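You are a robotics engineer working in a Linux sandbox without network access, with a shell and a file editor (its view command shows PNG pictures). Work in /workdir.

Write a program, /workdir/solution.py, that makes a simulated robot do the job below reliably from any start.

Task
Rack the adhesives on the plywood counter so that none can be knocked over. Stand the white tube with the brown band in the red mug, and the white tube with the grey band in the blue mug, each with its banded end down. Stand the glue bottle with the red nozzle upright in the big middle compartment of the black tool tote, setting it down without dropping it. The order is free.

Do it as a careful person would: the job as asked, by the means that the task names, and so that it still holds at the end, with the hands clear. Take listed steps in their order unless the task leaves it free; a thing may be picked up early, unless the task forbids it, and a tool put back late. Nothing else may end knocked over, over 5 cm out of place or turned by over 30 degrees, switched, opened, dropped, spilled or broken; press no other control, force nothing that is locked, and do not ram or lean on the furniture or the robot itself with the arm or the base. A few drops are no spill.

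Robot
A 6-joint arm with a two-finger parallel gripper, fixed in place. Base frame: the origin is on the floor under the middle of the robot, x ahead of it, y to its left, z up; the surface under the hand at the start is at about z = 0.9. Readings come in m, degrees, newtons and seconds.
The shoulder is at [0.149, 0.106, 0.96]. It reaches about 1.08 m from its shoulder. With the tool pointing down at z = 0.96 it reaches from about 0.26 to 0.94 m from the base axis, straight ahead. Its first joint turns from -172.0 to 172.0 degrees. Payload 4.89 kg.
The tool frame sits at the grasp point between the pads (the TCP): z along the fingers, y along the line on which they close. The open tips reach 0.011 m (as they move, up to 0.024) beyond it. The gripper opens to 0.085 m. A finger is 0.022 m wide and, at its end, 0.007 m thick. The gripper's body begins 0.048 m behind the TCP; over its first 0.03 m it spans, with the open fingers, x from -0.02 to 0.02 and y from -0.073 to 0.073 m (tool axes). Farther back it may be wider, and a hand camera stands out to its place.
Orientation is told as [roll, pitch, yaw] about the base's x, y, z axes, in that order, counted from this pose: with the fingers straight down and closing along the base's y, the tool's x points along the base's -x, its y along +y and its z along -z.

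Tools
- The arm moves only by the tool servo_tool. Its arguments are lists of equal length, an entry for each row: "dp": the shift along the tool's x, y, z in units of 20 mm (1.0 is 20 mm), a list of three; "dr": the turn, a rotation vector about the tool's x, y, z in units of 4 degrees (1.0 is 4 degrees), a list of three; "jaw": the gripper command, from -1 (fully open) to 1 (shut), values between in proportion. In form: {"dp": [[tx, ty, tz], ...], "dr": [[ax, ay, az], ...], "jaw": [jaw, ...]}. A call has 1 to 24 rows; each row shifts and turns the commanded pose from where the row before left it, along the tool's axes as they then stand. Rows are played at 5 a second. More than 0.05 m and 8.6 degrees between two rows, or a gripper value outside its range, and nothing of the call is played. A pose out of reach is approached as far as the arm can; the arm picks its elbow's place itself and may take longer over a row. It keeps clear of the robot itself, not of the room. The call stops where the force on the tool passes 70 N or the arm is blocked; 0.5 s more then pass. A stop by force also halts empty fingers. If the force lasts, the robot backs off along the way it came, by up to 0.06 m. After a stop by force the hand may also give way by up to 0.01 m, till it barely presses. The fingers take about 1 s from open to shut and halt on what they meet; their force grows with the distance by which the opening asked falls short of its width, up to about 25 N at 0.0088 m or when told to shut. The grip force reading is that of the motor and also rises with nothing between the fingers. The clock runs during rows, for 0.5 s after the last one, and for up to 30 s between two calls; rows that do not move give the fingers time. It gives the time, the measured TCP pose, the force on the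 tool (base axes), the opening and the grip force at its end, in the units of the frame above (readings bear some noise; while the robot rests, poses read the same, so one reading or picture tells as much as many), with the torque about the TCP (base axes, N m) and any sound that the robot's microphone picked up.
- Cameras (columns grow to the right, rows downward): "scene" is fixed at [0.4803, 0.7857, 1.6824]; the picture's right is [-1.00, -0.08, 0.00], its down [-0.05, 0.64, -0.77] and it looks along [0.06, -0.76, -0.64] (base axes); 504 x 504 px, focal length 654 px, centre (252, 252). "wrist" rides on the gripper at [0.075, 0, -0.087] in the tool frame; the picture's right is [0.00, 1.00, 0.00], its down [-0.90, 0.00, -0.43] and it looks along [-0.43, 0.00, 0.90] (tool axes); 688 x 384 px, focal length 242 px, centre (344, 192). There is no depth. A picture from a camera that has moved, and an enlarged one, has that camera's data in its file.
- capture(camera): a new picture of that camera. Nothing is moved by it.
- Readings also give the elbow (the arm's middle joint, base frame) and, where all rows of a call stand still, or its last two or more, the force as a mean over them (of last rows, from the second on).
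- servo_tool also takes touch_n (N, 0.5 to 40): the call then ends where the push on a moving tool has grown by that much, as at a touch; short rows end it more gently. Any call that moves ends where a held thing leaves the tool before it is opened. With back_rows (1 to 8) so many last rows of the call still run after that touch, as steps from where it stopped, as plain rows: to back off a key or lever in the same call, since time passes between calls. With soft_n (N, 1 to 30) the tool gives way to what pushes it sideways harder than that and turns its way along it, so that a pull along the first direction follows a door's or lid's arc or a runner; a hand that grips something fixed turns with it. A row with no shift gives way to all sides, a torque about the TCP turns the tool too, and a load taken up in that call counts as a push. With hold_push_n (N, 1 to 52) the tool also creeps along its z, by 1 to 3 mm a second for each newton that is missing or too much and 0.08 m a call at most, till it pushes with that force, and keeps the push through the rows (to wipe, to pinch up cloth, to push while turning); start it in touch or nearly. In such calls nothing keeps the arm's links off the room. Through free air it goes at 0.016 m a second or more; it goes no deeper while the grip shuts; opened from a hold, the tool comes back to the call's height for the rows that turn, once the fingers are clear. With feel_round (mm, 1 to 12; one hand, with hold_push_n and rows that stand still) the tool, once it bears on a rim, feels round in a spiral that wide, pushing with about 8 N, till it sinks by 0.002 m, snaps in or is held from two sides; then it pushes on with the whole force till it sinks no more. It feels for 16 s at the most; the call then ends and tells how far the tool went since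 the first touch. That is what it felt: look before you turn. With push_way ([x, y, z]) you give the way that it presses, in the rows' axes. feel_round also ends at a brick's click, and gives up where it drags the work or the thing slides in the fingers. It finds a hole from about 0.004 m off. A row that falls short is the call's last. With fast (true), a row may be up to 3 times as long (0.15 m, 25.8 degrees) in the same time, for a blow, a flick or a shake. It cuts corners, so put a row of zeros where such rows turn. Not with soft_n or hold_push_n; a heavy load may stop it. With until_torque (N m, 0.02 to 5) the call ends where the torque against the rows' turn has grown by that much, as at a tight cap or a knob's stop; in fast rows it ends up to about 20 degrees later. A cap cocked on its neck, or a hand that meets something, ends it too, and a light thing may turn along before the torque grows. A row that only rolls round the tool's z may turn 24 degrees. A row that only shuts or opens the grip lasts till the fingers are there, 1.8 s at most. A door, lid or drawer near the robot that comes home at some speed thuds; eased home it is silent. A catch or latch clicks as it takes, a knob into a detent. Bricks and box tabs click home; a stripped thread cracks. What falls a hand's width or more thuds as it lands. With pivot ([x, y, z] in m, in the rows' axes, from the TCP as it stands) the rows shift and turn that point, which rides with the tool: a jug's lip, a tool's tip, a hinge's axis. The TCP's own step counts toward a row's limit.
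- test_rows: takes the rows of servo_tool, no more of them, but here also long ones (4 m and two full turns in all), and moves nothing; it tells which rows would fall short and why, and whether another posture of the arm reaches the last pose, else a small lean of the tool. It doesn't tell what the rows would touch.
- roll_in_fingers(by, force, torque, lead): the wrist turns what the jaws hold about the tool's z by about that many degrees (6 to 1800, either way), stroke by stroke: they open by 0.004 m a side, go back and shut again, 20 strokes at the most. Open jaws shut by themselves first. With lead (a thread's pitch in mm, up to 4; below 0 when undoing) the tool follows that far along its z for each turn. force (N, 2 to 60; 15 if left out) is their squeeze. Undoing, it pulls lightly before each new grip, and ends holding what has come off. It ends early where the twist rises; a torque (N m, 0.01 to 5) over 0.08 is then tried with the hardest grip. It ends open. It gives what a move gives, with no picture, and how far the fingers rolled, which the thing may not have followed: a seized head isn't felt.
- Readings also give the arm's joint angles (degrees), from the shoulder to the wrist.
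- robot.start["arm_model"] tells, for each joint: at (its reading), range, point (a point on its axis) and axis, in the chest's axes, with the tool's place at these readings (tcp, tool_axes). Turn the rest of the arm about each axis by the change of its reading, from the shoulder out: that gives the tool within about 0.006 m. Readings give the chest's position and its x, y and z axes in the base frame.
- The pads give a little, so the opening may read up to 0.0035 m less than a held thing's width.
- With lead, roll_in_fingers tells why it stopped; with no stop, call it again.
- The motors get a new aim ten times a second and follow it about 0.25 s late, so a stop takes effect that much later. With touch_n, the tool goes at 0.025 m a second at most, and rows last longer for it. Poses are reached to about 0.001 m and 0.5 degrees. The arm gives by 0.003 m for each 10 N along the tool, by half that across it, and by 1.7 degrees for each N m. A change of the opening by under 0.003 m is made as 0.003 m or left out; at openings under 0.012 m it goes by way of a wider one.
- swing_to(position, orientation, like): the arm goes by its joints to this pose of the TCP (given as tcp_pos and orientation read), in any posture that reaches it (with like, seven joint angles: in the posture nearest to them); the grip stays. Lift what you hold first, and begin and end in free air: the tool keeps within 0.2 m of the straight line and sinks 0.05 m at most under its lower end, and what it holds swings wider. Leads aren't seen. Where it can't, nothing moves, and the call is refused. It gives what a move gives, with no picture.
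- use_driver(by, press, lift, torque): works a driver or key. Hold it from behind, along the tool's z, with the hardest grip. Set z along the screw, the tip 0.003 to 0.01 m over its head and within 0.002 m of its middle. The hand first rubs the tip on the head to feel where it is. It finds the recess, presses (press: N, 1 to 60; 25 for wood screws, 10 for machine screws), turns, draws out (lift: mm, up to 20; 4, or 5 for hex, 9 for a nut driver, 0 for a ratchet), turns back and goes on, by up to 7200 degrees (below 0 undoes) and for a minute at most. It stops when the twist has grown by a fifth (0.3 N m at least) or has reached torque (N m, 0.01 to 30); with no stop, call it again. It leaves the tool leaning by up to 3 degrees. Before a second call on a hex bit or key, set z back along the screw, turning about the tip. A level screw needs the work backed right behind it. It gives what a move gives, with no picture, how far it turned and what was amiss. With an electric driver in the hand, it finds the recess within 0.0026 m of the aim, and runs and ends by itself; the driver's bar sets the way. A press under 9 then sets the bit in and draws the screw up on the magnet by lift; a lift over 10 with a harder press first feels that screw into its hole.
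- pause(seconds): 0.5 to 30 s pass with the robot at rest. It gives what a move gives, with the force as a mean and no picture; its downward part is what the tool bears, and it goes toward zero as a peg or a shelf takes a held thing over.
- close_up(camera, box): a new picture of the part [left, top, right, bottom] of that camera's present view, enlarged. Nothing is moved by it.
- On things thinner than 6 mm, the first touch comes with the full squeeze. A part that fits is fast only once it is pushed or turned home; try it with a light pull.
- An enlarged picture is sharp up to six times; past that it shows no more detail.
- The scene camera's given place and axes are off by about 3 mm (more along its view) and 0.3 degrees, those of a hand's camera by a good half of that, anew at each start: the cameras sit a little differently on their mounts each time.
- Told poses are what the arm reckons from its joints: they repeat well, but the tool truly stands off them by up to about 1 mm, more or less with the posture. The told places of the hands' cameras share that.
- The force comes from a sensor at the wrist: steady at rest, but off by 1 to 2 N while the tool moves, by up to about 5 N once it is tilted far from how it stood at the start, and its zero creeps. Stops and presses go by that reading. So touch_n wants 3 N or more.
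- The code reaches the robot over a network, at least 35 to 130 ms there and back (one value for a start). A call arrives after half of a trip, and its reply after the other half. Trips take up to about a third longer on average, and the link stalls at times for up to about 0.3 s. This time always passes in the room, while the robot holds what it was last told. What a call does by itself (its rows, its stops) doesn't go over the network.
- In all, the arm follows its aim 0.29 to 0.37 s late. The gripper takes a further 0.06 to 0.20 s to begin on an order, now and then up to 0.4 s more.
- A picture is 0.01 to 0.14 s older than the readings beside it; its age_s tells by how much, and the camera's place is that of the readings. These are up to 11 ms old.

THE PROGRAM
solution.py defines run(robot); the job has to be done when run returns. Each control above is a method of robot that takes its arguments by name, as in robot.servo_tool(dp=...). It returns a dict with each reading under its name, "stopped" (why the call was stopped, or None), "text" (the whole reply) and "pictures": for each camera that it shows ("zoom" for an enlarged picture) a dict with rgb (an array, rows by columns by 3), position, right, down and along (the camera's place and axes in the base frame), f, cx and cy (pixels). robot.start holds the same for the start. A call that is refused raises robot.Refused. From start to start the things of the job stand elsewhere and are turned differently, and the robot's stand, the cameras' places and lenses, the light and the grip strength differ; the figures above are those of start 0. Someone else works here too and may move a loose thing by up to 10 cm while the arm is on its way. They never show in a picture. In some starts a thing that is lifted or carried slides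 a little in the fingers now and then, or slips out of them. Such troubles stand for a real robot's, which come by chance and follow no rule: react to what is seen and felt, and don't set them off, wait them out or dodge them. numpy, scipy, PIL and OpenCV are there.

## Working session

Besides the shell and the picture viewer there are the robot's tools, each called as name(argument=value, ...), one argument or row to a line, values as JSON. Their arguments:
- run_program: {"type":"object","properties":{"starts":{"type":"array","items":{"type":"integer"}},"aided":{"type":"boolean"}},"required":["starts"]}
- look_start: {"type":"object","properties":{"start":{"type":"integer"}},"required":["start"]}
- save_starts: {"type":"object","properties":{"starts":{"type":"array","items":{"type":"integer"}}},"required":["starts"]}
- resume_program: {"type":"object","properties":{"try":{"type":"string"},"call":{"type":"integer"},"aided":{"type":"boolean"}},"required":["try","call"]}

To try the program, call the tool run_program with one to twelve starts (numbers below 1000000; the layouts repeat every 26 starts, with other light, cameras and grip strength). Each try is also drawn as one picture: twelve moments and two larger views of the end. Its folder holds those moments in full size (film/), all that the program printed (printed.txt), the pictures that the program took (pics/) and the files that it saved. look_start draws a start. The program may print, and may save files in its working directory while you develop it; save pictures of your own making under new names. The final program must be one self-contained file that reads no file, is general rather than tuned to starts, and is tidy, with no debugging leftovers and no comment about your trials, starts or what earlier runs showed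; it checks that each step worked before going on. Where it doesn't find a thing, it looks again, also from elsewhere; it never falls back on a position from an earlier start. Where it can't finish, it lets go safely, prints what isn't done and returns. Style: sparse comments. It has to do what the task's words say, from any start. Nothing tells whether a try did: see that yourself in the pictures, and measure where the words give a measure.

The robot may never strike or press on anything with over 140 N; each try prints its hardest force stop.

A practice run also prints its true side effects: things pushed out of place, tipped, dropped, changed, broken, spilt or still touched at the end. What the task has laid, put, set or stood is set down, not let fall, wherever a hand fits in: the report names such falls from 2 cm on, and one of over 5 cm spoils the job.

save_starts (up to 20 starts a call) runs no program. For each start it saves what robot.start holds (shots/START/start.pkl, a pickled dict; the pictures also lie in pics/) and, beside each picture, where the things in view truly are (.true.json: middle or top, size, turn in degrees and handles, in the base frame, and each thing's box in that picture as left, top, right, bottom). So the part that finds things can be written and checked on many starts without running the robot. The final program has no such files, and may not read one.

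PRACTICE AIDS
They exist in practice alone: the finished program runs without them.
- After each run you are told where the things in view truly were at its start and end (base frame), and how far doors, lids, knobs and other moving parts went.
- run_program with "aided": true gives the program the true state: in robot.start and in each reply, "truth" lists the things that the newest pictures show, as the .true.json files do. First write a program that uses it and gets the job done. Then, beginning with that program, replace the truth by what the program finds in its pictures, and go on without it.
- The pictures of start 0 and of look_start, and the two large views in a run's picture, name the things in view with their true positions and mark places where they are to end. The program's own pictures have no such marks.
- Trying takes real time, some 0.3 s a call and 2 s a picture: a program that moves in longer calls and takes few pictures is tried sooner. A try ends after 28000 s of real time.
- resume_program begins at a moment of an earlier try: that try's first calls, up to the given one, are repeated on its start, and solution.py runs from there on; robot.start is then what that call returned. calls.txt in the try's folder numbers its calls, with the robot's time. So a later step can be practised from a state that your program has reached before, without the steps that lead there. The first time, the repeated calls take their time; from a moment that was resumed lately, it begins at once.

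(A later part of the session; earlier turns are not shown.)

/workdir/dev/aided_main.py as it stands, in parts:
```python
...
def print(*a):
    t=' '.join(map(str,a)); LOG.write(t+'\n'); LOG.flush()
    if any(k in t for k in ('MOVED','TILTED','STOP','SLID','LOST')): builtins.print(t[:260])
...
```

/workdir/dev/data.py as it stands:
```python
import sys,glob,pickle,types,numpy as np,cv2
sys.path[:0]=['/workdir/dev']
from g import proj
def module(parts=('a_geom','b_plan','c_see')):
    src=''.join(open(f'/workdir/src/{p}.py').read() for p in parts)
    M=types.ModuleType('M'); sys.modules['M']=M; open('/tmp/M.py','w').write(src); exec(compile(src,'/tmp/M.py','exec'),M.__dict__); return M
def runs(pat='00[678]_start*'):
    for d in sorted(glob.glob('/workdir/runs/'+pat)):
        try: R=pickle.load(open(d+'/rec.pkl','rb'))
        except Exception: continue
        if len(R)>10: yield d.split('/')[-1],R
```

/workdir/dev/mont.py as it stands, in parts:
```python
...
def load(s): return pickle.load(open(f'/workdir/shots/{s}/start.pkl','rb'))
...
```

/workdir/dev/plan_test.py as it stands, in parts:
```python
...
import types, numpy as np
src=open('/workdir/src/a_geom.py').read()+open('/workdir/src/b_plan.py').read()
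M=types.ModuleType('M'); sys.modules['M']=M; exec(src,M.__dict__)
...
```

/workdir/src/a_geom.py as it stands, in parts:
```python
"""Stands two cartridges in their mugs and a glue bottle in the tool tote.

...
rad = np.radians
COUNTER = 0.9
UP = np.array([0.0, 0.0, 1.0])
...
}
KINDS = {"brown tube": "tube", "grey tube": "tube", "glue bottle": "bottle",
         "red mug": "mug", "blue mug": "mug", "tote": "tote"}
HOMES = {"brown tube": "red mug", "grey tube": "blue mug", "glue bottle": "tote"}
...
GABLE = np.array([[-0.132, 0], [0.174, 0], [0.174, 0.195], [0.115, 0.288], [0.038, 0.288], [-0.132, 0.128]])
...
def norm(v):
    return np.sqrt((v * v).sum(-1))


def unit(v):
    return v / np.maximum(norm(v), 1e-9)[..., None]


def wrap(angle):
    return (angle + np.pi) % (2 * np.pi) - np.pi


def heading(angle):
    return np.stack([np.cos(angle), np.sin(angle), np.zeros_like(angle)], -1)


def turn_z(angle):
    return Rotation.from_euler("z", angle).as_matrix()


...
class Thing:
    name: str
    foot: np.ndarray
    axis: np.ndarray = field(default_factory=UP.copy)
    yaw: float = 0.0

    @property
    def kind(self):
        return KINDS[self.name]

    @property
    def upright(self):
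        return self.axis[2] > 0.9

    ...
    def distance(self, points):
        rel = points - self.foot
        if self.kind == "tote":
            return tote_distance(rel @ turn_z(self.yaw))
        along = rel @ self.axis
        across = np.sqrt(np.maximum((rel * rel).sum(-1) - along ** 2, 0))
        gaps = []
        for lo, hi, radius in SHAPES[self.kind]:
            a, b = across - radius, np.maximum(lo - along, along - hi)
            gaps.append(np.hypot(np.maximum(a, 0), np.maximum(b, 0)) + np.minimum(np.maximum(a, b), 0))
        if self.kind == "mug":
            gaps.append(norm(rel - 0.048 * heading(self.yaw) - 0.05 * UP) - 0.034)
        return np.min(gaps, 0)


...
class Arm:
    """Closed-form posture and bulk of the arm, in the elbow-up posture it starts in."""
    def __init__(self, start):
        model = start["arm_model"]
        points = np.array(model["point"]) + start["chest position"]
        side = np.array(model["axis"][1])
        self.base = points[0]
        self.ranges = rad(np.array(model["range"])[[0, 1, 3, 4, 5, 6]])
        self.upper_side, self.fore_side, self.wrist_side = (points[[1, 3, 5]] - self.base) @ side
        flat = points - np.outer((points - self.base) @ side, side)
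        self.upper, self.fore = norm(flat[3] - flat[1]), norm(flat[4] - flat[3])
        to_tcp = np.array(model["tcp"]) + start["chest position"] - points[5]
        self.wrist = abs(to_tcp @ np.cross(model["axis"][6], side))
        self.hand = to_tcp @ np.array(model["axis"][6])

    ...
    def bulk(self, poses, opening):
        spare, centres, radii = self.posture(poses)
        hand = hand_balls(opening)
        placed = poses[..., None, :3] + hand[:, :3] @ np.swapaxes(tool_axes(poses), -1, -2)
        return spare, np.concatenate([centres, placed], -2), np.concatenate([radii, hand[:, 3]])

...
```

View /workdir/dev/a.png

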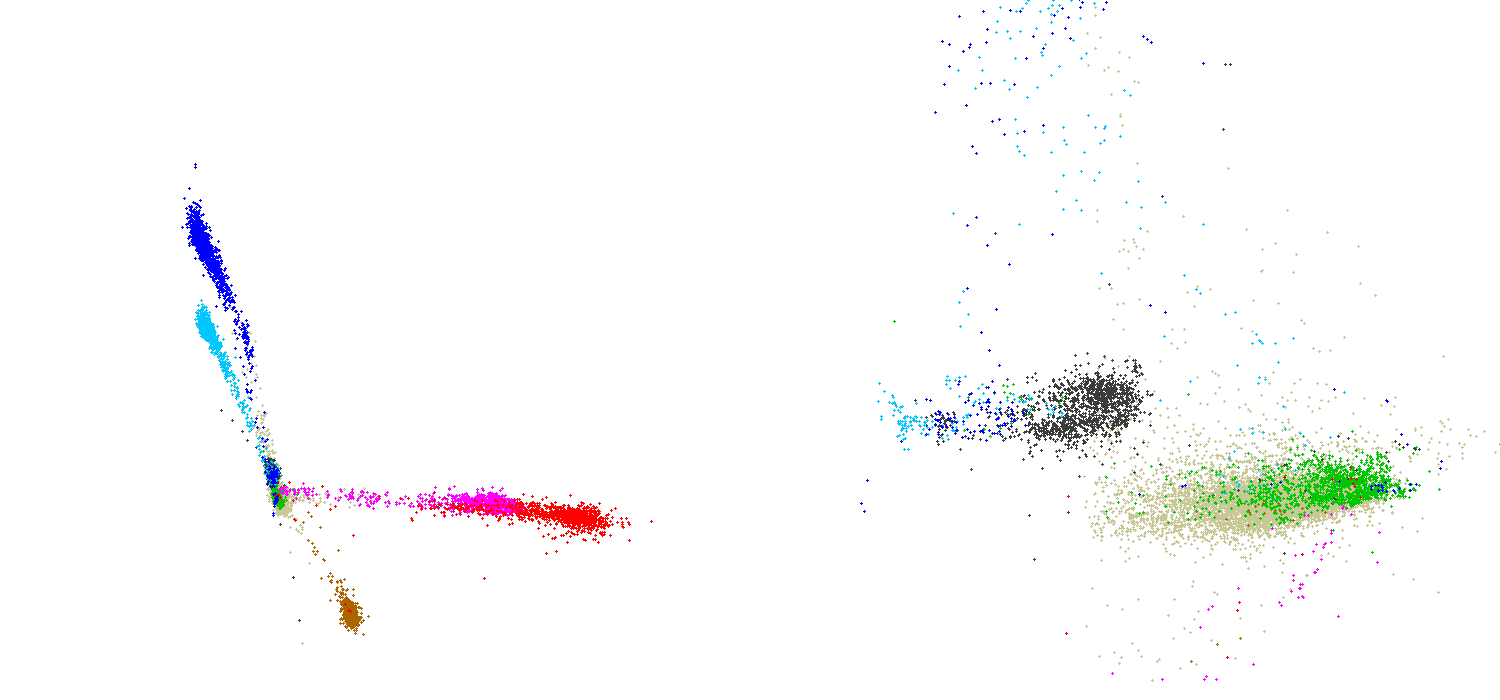

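```bash
cd /workdir; cat > src/c_see.py <<'E'


# Coloured zones: colour, from, to, radius at either end.
BANDS = {
    "brown tube": [("brown", 0.007, 0.079, 0.024, 0.024)],
    "grey tube": [("grey", 0.007, 0.079, 0.024, 0.024)],
    "glue bottle": [("blue", 0.02, 0.054, 0.03, 0.03), ("red", 0.151, 0.185, 0.0108, 0.003)],
    "red mug": [("red", 0.004, 0.094, 0.039, 0.039)],
    "blue mug": [("blue", 0.004, 0.094, 0.039, 0.039)],
}
WHITE_PARTS = {"tube": (0.1, 0.195), "bottle": (0.065, 0.12)}
SEEN = 0.5


def ramp(value, zero, one):
    return np.clip((value - zero) / (one - zero), 0, 1)


class View:
    """A picture, with its colours taken relative to the counter's."""

    def __init__(self, picture, camera, white=1.0, body=None, shift=(0, 0)):
        self.camera = camera
        self.position = np.array(picture["position"], float)
        self.axes = np.array([picture["right"], picture["down"], picture["along"]], float)
        self.f = picture["f"]
        self.centre = np.array([picture["cx"], picture["cy"]]) - 0.5 + shift
        self.rgb = cv2.GaussianBlur((picture["rgb"] / white).astype(np.float32), (0, 0), 0.7)
        self.size = np.array(self.rgb.shape[1::-1])
        self.body = np.zeros((0, 3)), np.zeros(0)
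        if body is not None:
            apart = norm(body[0] - self.position) > body[1] + 0.015
            self.body = body[0][apart], body[1][apart]
        r, g, b = np.moveaxis(self.rgb, -1, 0)
        light = np.maximum((r + g + b) / 3, 0.15)
        warm, cold = (r - g) / light, (b - g) / light
        plain = ramp(abs(warm) + abs(cold), 0.4, 0.25)
        self.maps = {
            "red": ramp(warm + cold, 0.12, 0.7),
            "blue": ramp(cold - warm, 0.2, 0.5) * ramp(light, 0.15, 0.22),
            "brown": ramp(-cold, 0.05, 0.25) * ramp(abs(warm + cold), 0.35, 0.18),
            "grey": ramp(light, 0.92, 0.7) * ramp(light, 0.25, 0.4) * ramp(cold - warm, 0.02, 0.08) * plain,
            "pale": ramp(light, 0.5, 0.7) * plain,
            "black": ramp(light, 0.33, 0.25) * plain,
            "dark": ramp(light, 0.65, 0.4) * ramp(warm - cold, 0.1, 0.0) * ramp(cold - warm, 0.6, 0.4),
        }

    def project(self, points):
        local = (points - self.position) @ self.axes.T
        return self.centre + self.f * local[..., :2] / np.maximum(local[..., 2:], 1e-3)

    def frames(self, pixels, margin=1):
        return ((pixels >= margin) & (pixels <= self.size - 1 - margin)).all(-1)

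    def sample(self, image, pixels):
        pixels = np.clip(pixels, 0, self.size - 1.001)
        u, v = pixels[..., 0].astype(int), pixels[..., 1].astype(int)
        a, b = pixels[..., 0] - u, pixels[..., 1] - v
        if image.ndim == 3:
            a, b = a[..., None], b[..., None]
        return (image[v, u] * (1 - a) + image[v, u + 1] * a) * (1 - b) + \
            (image[v + 1, u] * (1 - a) + image[v + 1, u + 1] * a) * b

    def clear(self, points, things):
        return self.frames(self.project(points)) & in_sight(points, self.position, self.body, things)

    def error(self, point):
        """How far off the camera's mounting may put a point."""
        distance = norm(point - self.position)
        return 0.001 + 0.005 * distance if self.camera == "wrist" else 0.003 + 0.005 * distance


def in_sight(points, eye, body, things):
    """Whether the line from each point to the eye is free of the robot and the things."""
    balls = [body] + [t.balls() for t in things if t.kind != "tote"]
    centres, radii = np.concatenate([c for c, _ in balls]) - eye, np.concatenate([r for _, r in balls])
    rays, lengths = unit(points - eye), norm(points - eye)
    along = rays @ centres.T
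    hit = (along > 0) & (along < lengths[..., None]) & ((centres ** 2).sum(-1) - along ** 2 < radii ** 2)
    free = ~hit.any(-1)
    for tote in (t for t in things if t.kind == "tote"):
        middle = tote.foot + 0.13 * UP - eye
        near = free & ((middle ** 2).sum() - (rays @ middle) ** 2 < 0.26 ** 2)
        steps = np.minimum(np.arange(0.015, 0.55, 0.016), lengths[near][:, None])
        free[near] = tote.distance(points[near][:, None] - steps[..., None] * rays[near][:, None]).min(-1) > 0.003
    return free


def counter_colour(views, spots):
    colours = np.concatenate([v.sample(v.rgb, v.project(spots))[v.clear(spots, [])] for v in views])
    light = colours.mean(1)
    colours = colours[light > 0.7 * np.percentile(light, 95)]
    return np.median(colours[colours.mean(1) >= np.percentile(colours.mean(1), 30)], 0)


def on_surface(eye, feet, axes, rows):
    """Points (height, radius, angle) on round things, the angle counted from the side facing the eye."""
    feet, axes = feet[..., None, :], axes[..., None, :]
    front = eye - feet
    front = unit(front - (front * axes).sum(-1, keepdims=True) * axes)
    height, radius, angle = (column[:, None] for column in np.asarray(rows).T)
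    return feet + height * axes + radius * (np.cos(angle) * front + np.sin(angle) * np.cross(axes, front))


def band_probes(band):
    """Places on a band, and places just off it."""
    _, lo, hi, r0, r1 = band
    levels = [(lo + t * (hi - lo), r0 + t * (r1 - r0)) for t in (0.2, 0.5, 0.8)]
    angles = rad([-48, -22, 0, 22, 48])
    inside = [(h, r, a) for h, r in levels for a in (angles if r0 > 0.02 else angles[1:4])]
    outside = [(h, r + 0.008, a) for h, r in levels for a in rad([-90, 90])]
    outside += [(h, r, a) for h, r in ((lo - 0.014, r0 + 0.004), (hi + 0.014, r1 - 0.003)) for a in angles[::2]]
    return inside, outside


def match(name, feet, axes, views, things):
    """How well each placing fits the pictures (0 to 1), and how much of it they show."""
    total, weight = np.zeros(len(feet)), np.zeros(len(feet))
    for view in views:
        distance = norm(view.position - feet)
        across = norm(np.cross(view.position - feet, axes))
        white = 1.0
        if KINDS[name] in WHITE_PARTS:
            rows = [(h, 0.02, 0) for h in np.linspace(*WHITE_PARTS[KINDS[name]], 4)]
            points = on_surface(view.position, feet, axes, rows)
            pale = view.sample(view.maps["pale"], view.project(points))
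            white = 1 - 0.8 * ((1 - pale) * view.clear(points, things)).mean(-1)
        for band in BANDS[name]:
            colour, lo, hi, radius, _ = band
            inside, outside = band_probes(band)
            points = on_surface(view.position, feet, axes, inside + outside)
            pixels, count = view.project(points), len(inside)
            value = view.sample(view.maps[colour], pixels)
            shown = view.clear(points, things) * (1 - view.sample(view.maps["black"], pixels))
            means = [(value * shown)[:, part].sum(-1) / np.maximum(shown[:, part].sum(-1), 0.5)
                     for part in (slice(count), slice(count, None))]
            thickness = (hi - lo) * view.f * np.maximum(across - radius, 0) / distance ** 2
            share = shown[:, :count].mean(-1) * ramp(thickness, 1, 7) * min(radius / 0.02, 1)
            total += share * (means[0] - means[1]) * white
            weight += share
    return total / (weight + 0.1), weight


def placings(name, centres, yaws):
    """Feet and axes for a thing whose first band is at each of the centres: upright, or lying along each yaw."""
    if yaws is None:
        return centres, np.tile(UP, (len(centres), 1))
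    _, lo, hi, radius, _ = BANDS[name][0]
    axes = np.tile(heading(yaws), (len(centres), 1))
    return np.repeat(centres, len(yaws), 0) + radius * UP - (lo + hi) / 2 * axes, axes


def grid(centre, reach, step):
    offsets = np.arange(-reach, reach + step / 2, step)
    return np.array(centre) + [(x, y, 0) for x in offsets for y in offsets]


def best_placing(name, feet, axes, views, things):
    parts = [match(name, feet[k:k + 500], axes[k:k + 500], views, things) for k in range(0, len(feet), 500)]
    scores, weights = np.concatenate(parts, 1)
    k = np.argmax(scores * (1 - 0.25 / (1 + weights)))
    return Thing(name, feet[k], axes[k]), scores[k], weights[k]


def polish(thing, views, things, reach=0.012):
    """The best placing close to a given one."""
    if thing.upright:
        feet, axes = placings(thing.name, grid(thing.foot, reach, 0.003), None)
    else:
        _, lo, hi, radius, _ = BANDS[thing.name][0]
        centre = thing.foot - radius * UP + (lo + hi) / 2 * thing.axis
        yaws = np.arctan2(thing.axis[1], thing.axis[0]) + rad(np.arange(-12, 13, 4))
        feet, axes = placings(thing.name, grid(centre, reach, 0.004), yaws)
    return best_placing(thing.name, feet, axes, views, things)


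def search(name, centres, views, things, lying=False):
    """The best placing of a thing at any of the centres, with its match and how much of it shows."""
    colour, lo, hi, radius, _ = BANDS[name][0]
    middles = centres + (radius if lying else (lo + hi) / 2) * UP
    likely = np.zeros(len(centres), bool)
    for view in views:
        pixels = view.project(middles + (not lying) * radius * unit((view.position - middles) * [1, 1, 0]))
        likely |= view.frames(pixels) & (view.sample(view.maps[colour], pixels) > 0.6)
        if KINDS[name] == "bottle" and not lying:
            pixels = view.project(centres + 0.16 * UP)
            likely |= view.frames(pixels) & (view.sample(view.maps["red"], pixels) > 0.3)
    for thing in things:
        likely &= thing.distance(middles) > 0.6 * radius
    if not likely.any():
        return None, 0.0, 0.0
    feet, axes = placings(name, centres[likely], rad(np.arange(0, 360, 20)) if lying else None)
    if lying:
        rough = np.concatenate([match(name, feet[k:k + 2000], axes[k:k + 2000], views, [])[0]
                                for k in range(0, len(feet), 2000)])
        keep = np.argsort(-rough)[:1500]
        feet, axes = feet[keep], axes[keep]
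    return polish(best_placing(name, feet, axes, views, things)[0], views, things)


def band_outline(thing, view, band):
    """Points round the part of a band that the camera sees, and their outward directions in the picture."""
    _, lo, hi, r0, r1 = band
    across = norm(np.cross(view.position - thing.foot, thing.axis))
    if across < 1.15 * r0:
        return np.zeros((0, 3)), np.zeros((0, 2))
    rise = (view.position - thing.foot) @ thing.axis - lo
    edge = np.arccos(np.clip((r0 + (r1 - r0) * rise / (hi - lo)) / across, -0.95, 0.95))
    corners = np.array([(lo, r0, -edge), (lo, r0, edge), (hi, r1, edge), (hi, r1, -edge)])
    shares = np.linspace(0.08, 0.92, 12 if r0 > 0.02 else 4)[:, None, None]
    spans = np.roll(corners, -1, 0) - corners
    points, onward = (on_surface(view.position, thing.foot, thing.axis, (corners + t * spans).reshape(-1, 3))
                      for t in (shares, shares + 0.01))
    tangents = unit(view.project(onward) - view.project(points))
    return points, tangents[:, ::-1] * [-1, 1]


def box_corners(lo, hi):
    return np.array(list(itertools.product(*zip(lo, hi))))


def tote_parts():
    boxes = [((-0.128, -0.091, 0), (0.172, 0.091, 0.121)), ((-0.169, -0.06, 0.005), (-0.125, 0.06, 0.1)),
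             ((-0.11, 0.085, 0.005), (0.15, 0.129, 0.099)), ((-0.11, -0.13, 0.005), (0.158, -0.085, 0.118)),
             ((0.068, -0.055, 0.238), (0.096, 0.055, 0.266))]
    gables = [np.array([(x, side * y, z) for x, z in GABLE * 0.99 for y in (0.08, 0.09)]) for side in (1, -1)]
    return [box_corners(lo, hi) for lo, hi in boxes] + gables


TOTE_PARTS = tote_parts()


def tote_mask(tote, view, scale=1):
    mask = np.zeros(view.size[::-1] // scale, np.uint8)
    axes = turn_z(tote.yaw)
    for part in TOTE_PARTS:
        points = tote.foot + part @ axes.T
        if ((points - view.position) @ view.axes[2]).min() > 0.02:
            pixels = (view.project(points) + 0.5) / scale - 0.5
            cv2.fillConvexPoly(mask, cv2.convexHull((8 * pixels).astype(np.int32)), 1, shift=3)
    return mask


def tote_outline(tote, view):
    """Points on those edges of the tote that bound it in the picture, and their outward directions."""
    ends = [(a, b) for part in TOTE_PARTS[:4] for a, b in itertools.combinations(part, 2) if (a != b).sum() == 1]
    ends += [(a, b) for part in TOTE_PARTS[5:] for a, b in zip(part, np.roll(part, 2, 0))]
    rows = [(a + (b - a) * t, b - a) for a, b in ends for t in np.arange(0.01, norm(b - a) - 0.008, 0.012) / norm(b - a)]
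    points, ways = np.swapaxes(rows, 0, 1) @ turn_z(tote.yaw).T
    points = points + tote.foot
    pixels = view.project(points)
    normals = unit(view.project(points + 0.01 * ways) - pixels)[:, ::-1] * [-1, 1]
    mask = tote_mask(tote, view).astype(np.float32)
    ahead, behind = (view.sample(mask, pixels + s * 1.8 * normals) for s in (1, -1))
    keep = abs(ahead - behind) > 0.7
    return points[keep], (normals * np.sign(behind - ahead)[:, None])[keep]


def tote_match(tote, views, things):
    """How much darker the tote's outline is inside than outside (0 to 1), and how much of it shows."""
    total = weight = 0.0
    for view in views:
        points, normals = tote_outline(tote, view)
        pixels, shown = view.project(points), view.clear(points, things)
        step = normals * (1.5 + 0.008 * view.f / norm(points - view.position))[:, None]
        inner, outer = (view.sample(view.maps["dark"], pixels + s * step) for s in (-1, 1))
        total, weight = total + (inner - outer)[shown].sum() / 80, weight + shown.sum() / 80
    return total / (weight + 0.1), weight


def search_tote(centres, views):
    probes = np.array([(x, y, z) for x in (-0.07, 0, 0.07) for y in (-0.07, 0, 0.07) for z in (0.02, 0.1)])
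    ring = 0.24 * heading(rad(np.arange(0, 360, 20)))
    means = []
    for offsets, colour in ((probes, "dark"), (ring, "pale")):
        points = centres[:, None] + offsets
        shown = np.array([view.clear(points, []) for view in views])
        values = np.array([view.sample(view.maps[colour], view.project(points)) for view in views])
        means.append((values * shown).sum((0, 2)) / (shown.sum((0, 2)) + 0.3 * len(offsets)))
    seed = centres[np.argmax(means[0] * np.minimum(means[1], 0.4))]

    darkness = []
    for view in views:
        size = tuple(view.size // 3)
        dark = cv2.resize(view.maps["dark"][:size[1] * 3, :size[0] * 3], size, interpolation=cv2.INTER_AREA) - 0.5
        for centre, radius in zip(*view.body):
            depth = (centre - view.position) @ view.axes[2]
            if depth > 0.02 and norm(centre - view.position) < 2.5 * depth:
                u, v = view.project(centre) / 3
                cv2.circle(dark, (int(u), int(v)), int(radius * view.f / depth / 3) + 2, 0, -1)
        darkness.append(dark * norm(view.position - seed) ** 2 / view.f ** 2)

    def cover(state):
        tote = Thing("tote", np.array([state[0], state[1], COUNTER]), yaw=state[2])
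        return sum(float((tote_mask(tote, view, 3) * dark).sum()) for view, dark in zip(views, darkness))

    def climb(state, steps):
        for step in steps:
            moves = np.vstack([np.zeros(3), np.diag([step, step, 5 * step]), -np.diag([step, step, 5 * step])])
            for _ in range(5):
                k = np.argmax([cover(state + move) for move in moves])
                if k == 0:
                    break
                state = state + moves[k]
        return state

    starts = [climb(np.array([seed[0], seed[1], yaw]), [0.03]) for yaw in rad(np.arange(0, 360, 45))]
    x, y, yaw = max((climb(s, [0.015, 0.006]) for s in sorted(starts, key=cover)[-3:]), key=cover)
    return Thing("tote", np.array([x, y, COUNTER]), yaw=wrap(yaw))


def edges(thing, view, things, reach):
    """Outline points of a thing, how far out along their normals the picture has its edges, and how surely."""
    if thing.kind == "tote":
        outlines = [("dark", *tote_outline(thing, view))]
    else:
        outlines = [(band[0], *band_outline(thing, view, band)) for band in BANDS[thing.name]]
    found = []
    for colour, points, normals in outlines:
        keep = view.clear(points, things) & view.frames(view.project(points), 4)
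        points, normals = points[keep], normals[keep]
        span = int(np.clip(2 * reach * view.f / norm(thing.foot - view.position), 5, 30))
        offsets = np.arange(-span - 4, span + 5) / 2
        pixels = view.project(points)[:, None] + offsets[:, None] * normals[:, None]
        rgb, member = view.sample(view.rgb, pixels), view.sample(view.maps[colour], pixels)
        change = norm(rgb[:, 6:-2] - rgb[:, 2:-6])
        strength = change * member[:, :-8] * (1 - 0.9 * member[:, 8:])
        offsets = offsets[4:-4]
        peak = np.argmax(strength * (1 - 0.3 * abs(offsets) / offsets[-1]), 1)
        close = abs(offsets - offsets[peak][:, None]) <= 1.6
        top = np.maximum(change - 0.7 * (change * close).max(1, keepdims=True), 0) * close + 1e-9
        sure = ramp(strength[np.arange(len(peak)), peak], 0.03, 0.2)
        found.append((points, normals, (top * offsets).sum(1) / top.sum(1), sure))
    return [np.concatenate(column) for column in zip(*found)]


def fit(thing, views, things, ways, spreads, pivot=None, spin=UP, prior=None):
    """Moves a thing along the ways and about spin till its outline lies on the pictures' edges.

    spreads tell how far it is likely to be from the prior: one for each way, and one for the turn.
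    """
    pivot = thing.foot if pivot is None else pivot
    ways = np.array(ways, float)
    moved = np.append(ways @ (thing.foot - prior.foot), 0) if prior else np.zeros(len(ways) + 1)
    for reach in (0.012, 0.007, 0.004, 0.004):
        rows, misses, weights = [np.zeros((0, len(moved)))], [[]], [[]]
        for view in views:
            points, normals, offsets, sure = edges(thing, view, things, reach)
            motions = [np.tile(way, (len(points), 1)) for way in ways] + [np.cross(spin, points - pivot)]
            metres = norm(points - view.position) / view.f
            slopes = [((view.project(points + 1e-4 * m) - view.project(points)) * normals).sum(-1) for m in motions]
            rows.append(np.transpose(slopes) * 1e4 * metres[:, None])
            misses.append(offsets * metres)
            weights.append(sure / view.error(points) ** 2 / 6)
        rows, misses, weights = np.concatenate(rows), np.concatenate(misses), np.concatenate(weights)
        stiffness, step = np.diag(np.array(spreads) ** -2.0), np.zeros(len(moved))
        for scale in (0.006, 0.003, 0.002, 0.0015):
            robust = weights / (1 + ((misses - rows @ step) / scale) ** 2)
            step = np.linalg.solve(rows.T * robust @ rows + stiffness, rows.T * robust @ misses - stiffness @ moved)
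        moved += step
        turn = Rotation.from_rotvec(step[-1] * spin).as_matrix()
        thing = Thing(thing.name, pivot + turn @ (thing.foot - pivot) + step[:-1] @ ways, turn @ thing.axis,
                      thing.yaw + step[-1] * spin[2])
        pivot = pivot + step[:-1] @ ways
    return thing


def fit_on_counter(thing, views, things, prior=None):
    spread = 0.008 if prior else 0.05
    turn = 1e-6 if thing.upright and thing.kind != "tote" else 0.2
    return fit(thing, views, things, np.eye(3)[:2], [spread, spread, turn], prior=prior)


def handle_yaw(mug, views, things):
    yaws = rad(np.arange(0, 360, 10))
    loop = np.array([(0.055, 0.08), (0.068, 0.068), (0.072, 0.052), (0.066, 0.035), (0.053, 0.024)])
    points = mug.foot + heading(yaws)[:, None] * loop[:, :1] + loop[:, 1:] * UP
    total = np.zeros(len(yaws))
    for view in views:
        value = view.sample(view.maps[BANDS[mug.name][0][0]], view.project(points)) - 0.5
        towards = unit(view.position - points)
        beside = mug.distance(points[..., None, :] + towards[..., None, :] * np.arange(-0.12, 0.12, 0.01)[:, None])
        total += (value * view.clear(points, things) * (beside.min(-1) > 0)).sum(-1)
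    return yaws[np.argmax(total)]
E
python3 - <<'E'
import re
s=open('/workdir/src/a_geom.py').read()
s=s.replace('''        if self.kind == "mug":
            gaps.append''','''        if self.kind == "mug" and self.yaw is not None:
            gaps.append''')
s=s.replace("    yaw: float = 0.0\n","    yaw: float = None\n")
open('/workdir/src/a_geom.py','w').write(s)
s=open('/workdir/src/c_see.py').read()
s=s.replace("""        thing = Thing(thing.name, pivot + turn @ (thing.foot - pivot) + step[:-1] @ ways, turn @ thing.axis,
                      thing.yaw + step[-1] * spin[2])
""","""        thing = replace(thing, foot=pivot + turn @ (thing.foot - pivot) + step[:-1] @ ways, axis=turn @ thing.axis)
        if thing.kind == "tote":
            thing.yaw += step[-1]
""")
s=s.replace("beside = mug.distance(","beside = Thing(mug.name, mug.foot).distance(")
open('/workdir/src/c_see.py','w').write(s)
E
cat > dev/see_test.py <<'E'
from data import *
import time
from mont import load
M=module(); A=M.Arm(load(0))
np.set_printoptions(precision=1,suppress=True,linewidth=170)
def truthworld(r): return {n:M.Thing(n,w[0],w[1],w[2] if M.KINDS[n] in('mug','tote') else None) for n,w in r['world'].items()}
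def whites(R):
    spots=M.grid([0.65,-0.05,0.9],0.33,0.015)
    return {c:M.counter_colour([M.View(r['pics'][c],c,body=A.bulk(r['pose'],r['width'])[1:]) for r in R[:3]],spots) for c in('wrist','scene')}
def views(r,wh): return [M.View(p,c,wh[c],A.bulk(r['pose'],r['width'])[1:]) for c,p in r['pics'].items()]
AREA=M.grid([0.55,-0.15,0.9],0.75,0.01); rr=M.norm(AREA[:,:2]-[0.06,0]); AREA=AREA[(rr>0.22)&(rr<1.2)&(AREA[:,0]>0)]
if __name__=='__main__':
  for name,R in runs():
    t0=time.time(); wh=whites(R); V=[views(r,wh)[0] for r in R[:3]]+[views(R[1],wh)[1]]
    T=truthworld([r for r in R if r['tag'].startswith('pre')][0]); W={}
    t=M.search_tote(AREA[(np.round(AREA[:,0]*100)%3==0)&(np.round(AREA[:,1]*100)%3==0)],V); t2=M.fit_on_counter(t,V,[]); W['tote']=t2
    out='%s tote %s %.1f -> %s %.1f m%.2f|'%(name[4:],(t.foot-T['tote'].foot)[:2]*1000,np.degrees(t.yaw-T['tote'].yaw),(t2.foot-T['tote'].foot)[:2]*1000,np.degrees(t2.yaw-T['tote'].yaw),M.tote_match(t2,V,[])[0])
    for n in ('red mug','blue mug','glue bottle','brown tube','grey tube'):
        o=list(W.values()); t,s,w=M.search(n,AREA,V,o); t=M.fit_on_counter(t,V,o); W[n]=t
        _,s2,w2=M.search(n,AREA[M.norm(AREA-T[n].foot)>0.06],V,o)
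        out+=' %s %.2f/%.2f'%((t.foot-T[n].foot)[:2]*1000,s,s2)
        if 'mug' in n: out+=' h%d'%np.degrees(M.wrap(M.handle_yaw(t,V,o)-T[n].yaw))
    print(out,'%.0fs'%(time.time()-t0))
E
cd dev; python3 see_test.py
```

```text
start0 tote [6. 2.] 1.2 -> [3.3 1.8] -0.5 m0.75| [3.4 5. ] 0.78/0.41 h2 [5.6 2.1] 0.86/0.36 h0 [ 2.8 -2.2] 0.96/0.21 [ 0.7 -0.4] 0.92/0.47 [ 1.6 -1.2] 0.71/0.17 5s
start1 tote [-1.  2.] 2.9 -> [-2.8  2.7] 0.5 m0.73| [0.9 4.1] 0.87/0.48 h-3 [-0.   4.2] 0.93/0.28 h-3 [-1.7  5.2] 0.77/0.19 [0.1 2. ] 0.88/0.39 [1.6 1.5] 0.94/0.35 7s
start3 tote [ 4. -5.] 2.6 -> [ 3.5 -0.5] 0.3 m0.73| [2.8 5.2] 0.79/0.45 h3 [ 4.5 -0.5] 0.95/0.33 h5 [ 1.7 -1.1] 0.79/0.50 [ 2.8 -1.1] 0.95/0.39 [ 1.3 -1.8] 0.74/0.24 6s
start4 tote [ 0. -5.] 2.0 -> [ 2.4 -0.2] -0.3 m0.68| [-4.3  3.1] 0.75/0.34 h1 [1.6 0.4] 0.79/0.24 h2 [ 0.2 -0.9] 0.76/0.21 [ 1.4 -0. ] 0.95/0.45 [-0.2 -0.9] 0.92/0.22 6s
start5 tote [ 0. -5.] 0.0 -> [ 4.2 -1.3] 0.2 m0.80| [ 1.9 -1.7] 0.76/0.43 h2 [ 3.2 -0.9] 0.94/0.35 h4 [ 2.7 -2. ] 0.91/0.26 [ 2.5 -2. ] 0.67/0.44 [ 4.6 -1.2] 0.89/0.59 5s
start6 tote [0. 0.] 0.6 -> [-1.3  1.4] 0.1 m0.72| [0.  1.6] 0.87/0.45 h-4 [-1.   3.2] 0.93/0.34 h0 [-2.6  2.1] 0.90/0.33 [-1.2  1.4] 0.93/0.43 [0.4 1.8] 0.89/0.49 7s
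start7 tote [-1. -5.] 3.4 -> [-1.5 -0.7] 0.1 m0.70| [ 1.2 -0.8] 0.76/0.32 h0 [0.4 0. ] 0.95/0.42 h0 [-3.   0.6] 0.96/0.20 [-1.6  1.4] 0.92/0.38 [-1.9  0.3] 0.98/0.51 7s
start8 tote [5. 1.] 2.0 -> [0.2 1.5] 0.4 m0.77| [3.  2.8] 0.80/0.34 h-3 [-0.7  5.7] 0.96/0.46 h5 [-1.7  2.3] 0.89/0.31 [0.8 3.8] 0.93/0.36 [-0.   4.8] 0.94/0.50 7s
start10 tote [ 5. -3.] 0.6 -> [ 3.5 -1.2] 0.0 m0.78| [ 1.5 -2.1] 0.75/0.44 h3 [ 1.  -2.1] 0.92/0.36 h-6 [-2.8 -2.3] 0.61/0.22 [-1.4  0.2] 0.70/0.35 [-0.3 -1.9] 0.88/0.21 5s
start11 tote [ 0. -4.] 1.2 -> [3.4 2.1] 0.2 m0.65| [-1.1 -7.3] 0.91/0.41 h3 [ 6.  -0.3] 0.97/0.30 h-173 [1.7 0.6] 0.88/0.23 [ 0.7 -8.7] 0.83/0.45 [3.4 0.1] 0.83/0.22 7s
start12 tote [ 5. -4.] 2.0 -> [ 1.5 -3.1] 0.6 m0.76| [ 3.  -1.1] 0.88/0.35 h0 [ 2.8 -2.8] 0.95/0.34 h4 [-1.9 -2. ] 0.92/0.15 [ 0.2 -1.7] 0.85/0.42 [ 0.2 -2.9] 0.81/0.18 6s
start13 tote [-6.1 -4.9] 1.2 -> [-3.8 -2.4] 0.2 m0.80| [-3.2 -4.4] 0.90/0.36 h0 [-0.9 -3.2] 0.93/0.37 h4 [-3.2 -2.2] 0.92/0.11 [-4.6 -2.1] 0.95/0.44 [-4.1 -1.2] 0.89/0.26 8s
start14 tote [-6. -5.] 1.7 -> [-1.1 -1.3] 0.8 m0.69| [-3.1  0.4] 0.87/0.69 h6 [-1.3  2.7] 0.94/0.47 h0 [-0.6 -0.7] 0.89/0.32 [-0.4 -2.4] 0.92/0.35 [-1.4 -1.4] 0.66/0.30 6s
start15 tote [ 1. -7.] 2.9 -> [ 2.4 -2.1] 0.8 m0.69| [ 1.1 -0.6] 0.69/0.62 h-2 [ 4.7 -1.2] 0.94/0.47 h4 [ 0.5 -0.7] 0.93/0.23 [ 1.8 -0.2] 0.88/0.36 [ 2.1 -0.6] 0.92/0.34 9s
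start16 tote [ 3. -4.] 1.4 -> [-2.3 -4.2] 0.1 m0.71| [-0.6 -0.4] 0.77/0.49 h-2 [-2.6 -4.1] 0.97/0.45 h4 [-4.4 -4. ] 0.93/0.21 [-3.9 -4.1] 0.97/0.45 [-2.5 -2.8] 0.94/0.75 8s
start17 tote [-6. -9.] 2.6 -> [ 1.8 -2.8] 0.6 m0.81| [ 0.  -9.4] 0.91/0.46 h-3 [ 1.6 -3.1] 0.96/0.32 h6 [-0.1 -3.1] 0.92/0.19 [ 1.4 -4.1] 0.93/0.34 [-0.8 -3.1] 0.81/0.46 5s
start18 tote [ 0. -9.] 3.1 -> [ 1.4 -3.2] 0.8 m0.64| [13.1  3.9] 0.91/0.60 h-4 [-1.4 -3.6] 0.94/0.32 h1 [-2.2 -2.1] 0.83/0.18 [-2.1 -1.1] 0.78/0.43 [-0.2 -3.3] 0.90/0.39 4s
start19 tote [ 4. -5.] 2.6 -> [ 4.5 -0.8] 0.9 m0.73| [-20.   -5.6] 0.56/0.53 h-93 [ 4.9 -1.6] 0.92/0.32 h-3 [0.7 0.2] 0.92/0.14 [ 2.6 -0.5] 0.89/0.39 [ 3.  -1.5] 0.92/0.49 7s
start2 tote [0. 1.] -0.3 -> [ 1.2 -0.6] 0.1 m0.77| [1.9 6.3] 0.65/0.34 h2 [ 3.4 -2.5] 0.85/0.34 h-4 [2.2 0.5] 0.92/0.14 [  4.6 -11.9] 0.91/0.43 [3.5 1.2] 0.85/0.20 4s
start9 tote [5. 2.] 3.7 -> [-1.2 -0.2] -0.3 m0.76| [-1.4  2.4] 0.69/0.34 h0 [-2.7 -2.6] 0.90/0.28 h-4 [-2.5 -1. ] 0.70/0.23 [-2.5 -2.8] 0.96/0.37 [-0.7  0.2] 0.84/0.25 9s
```

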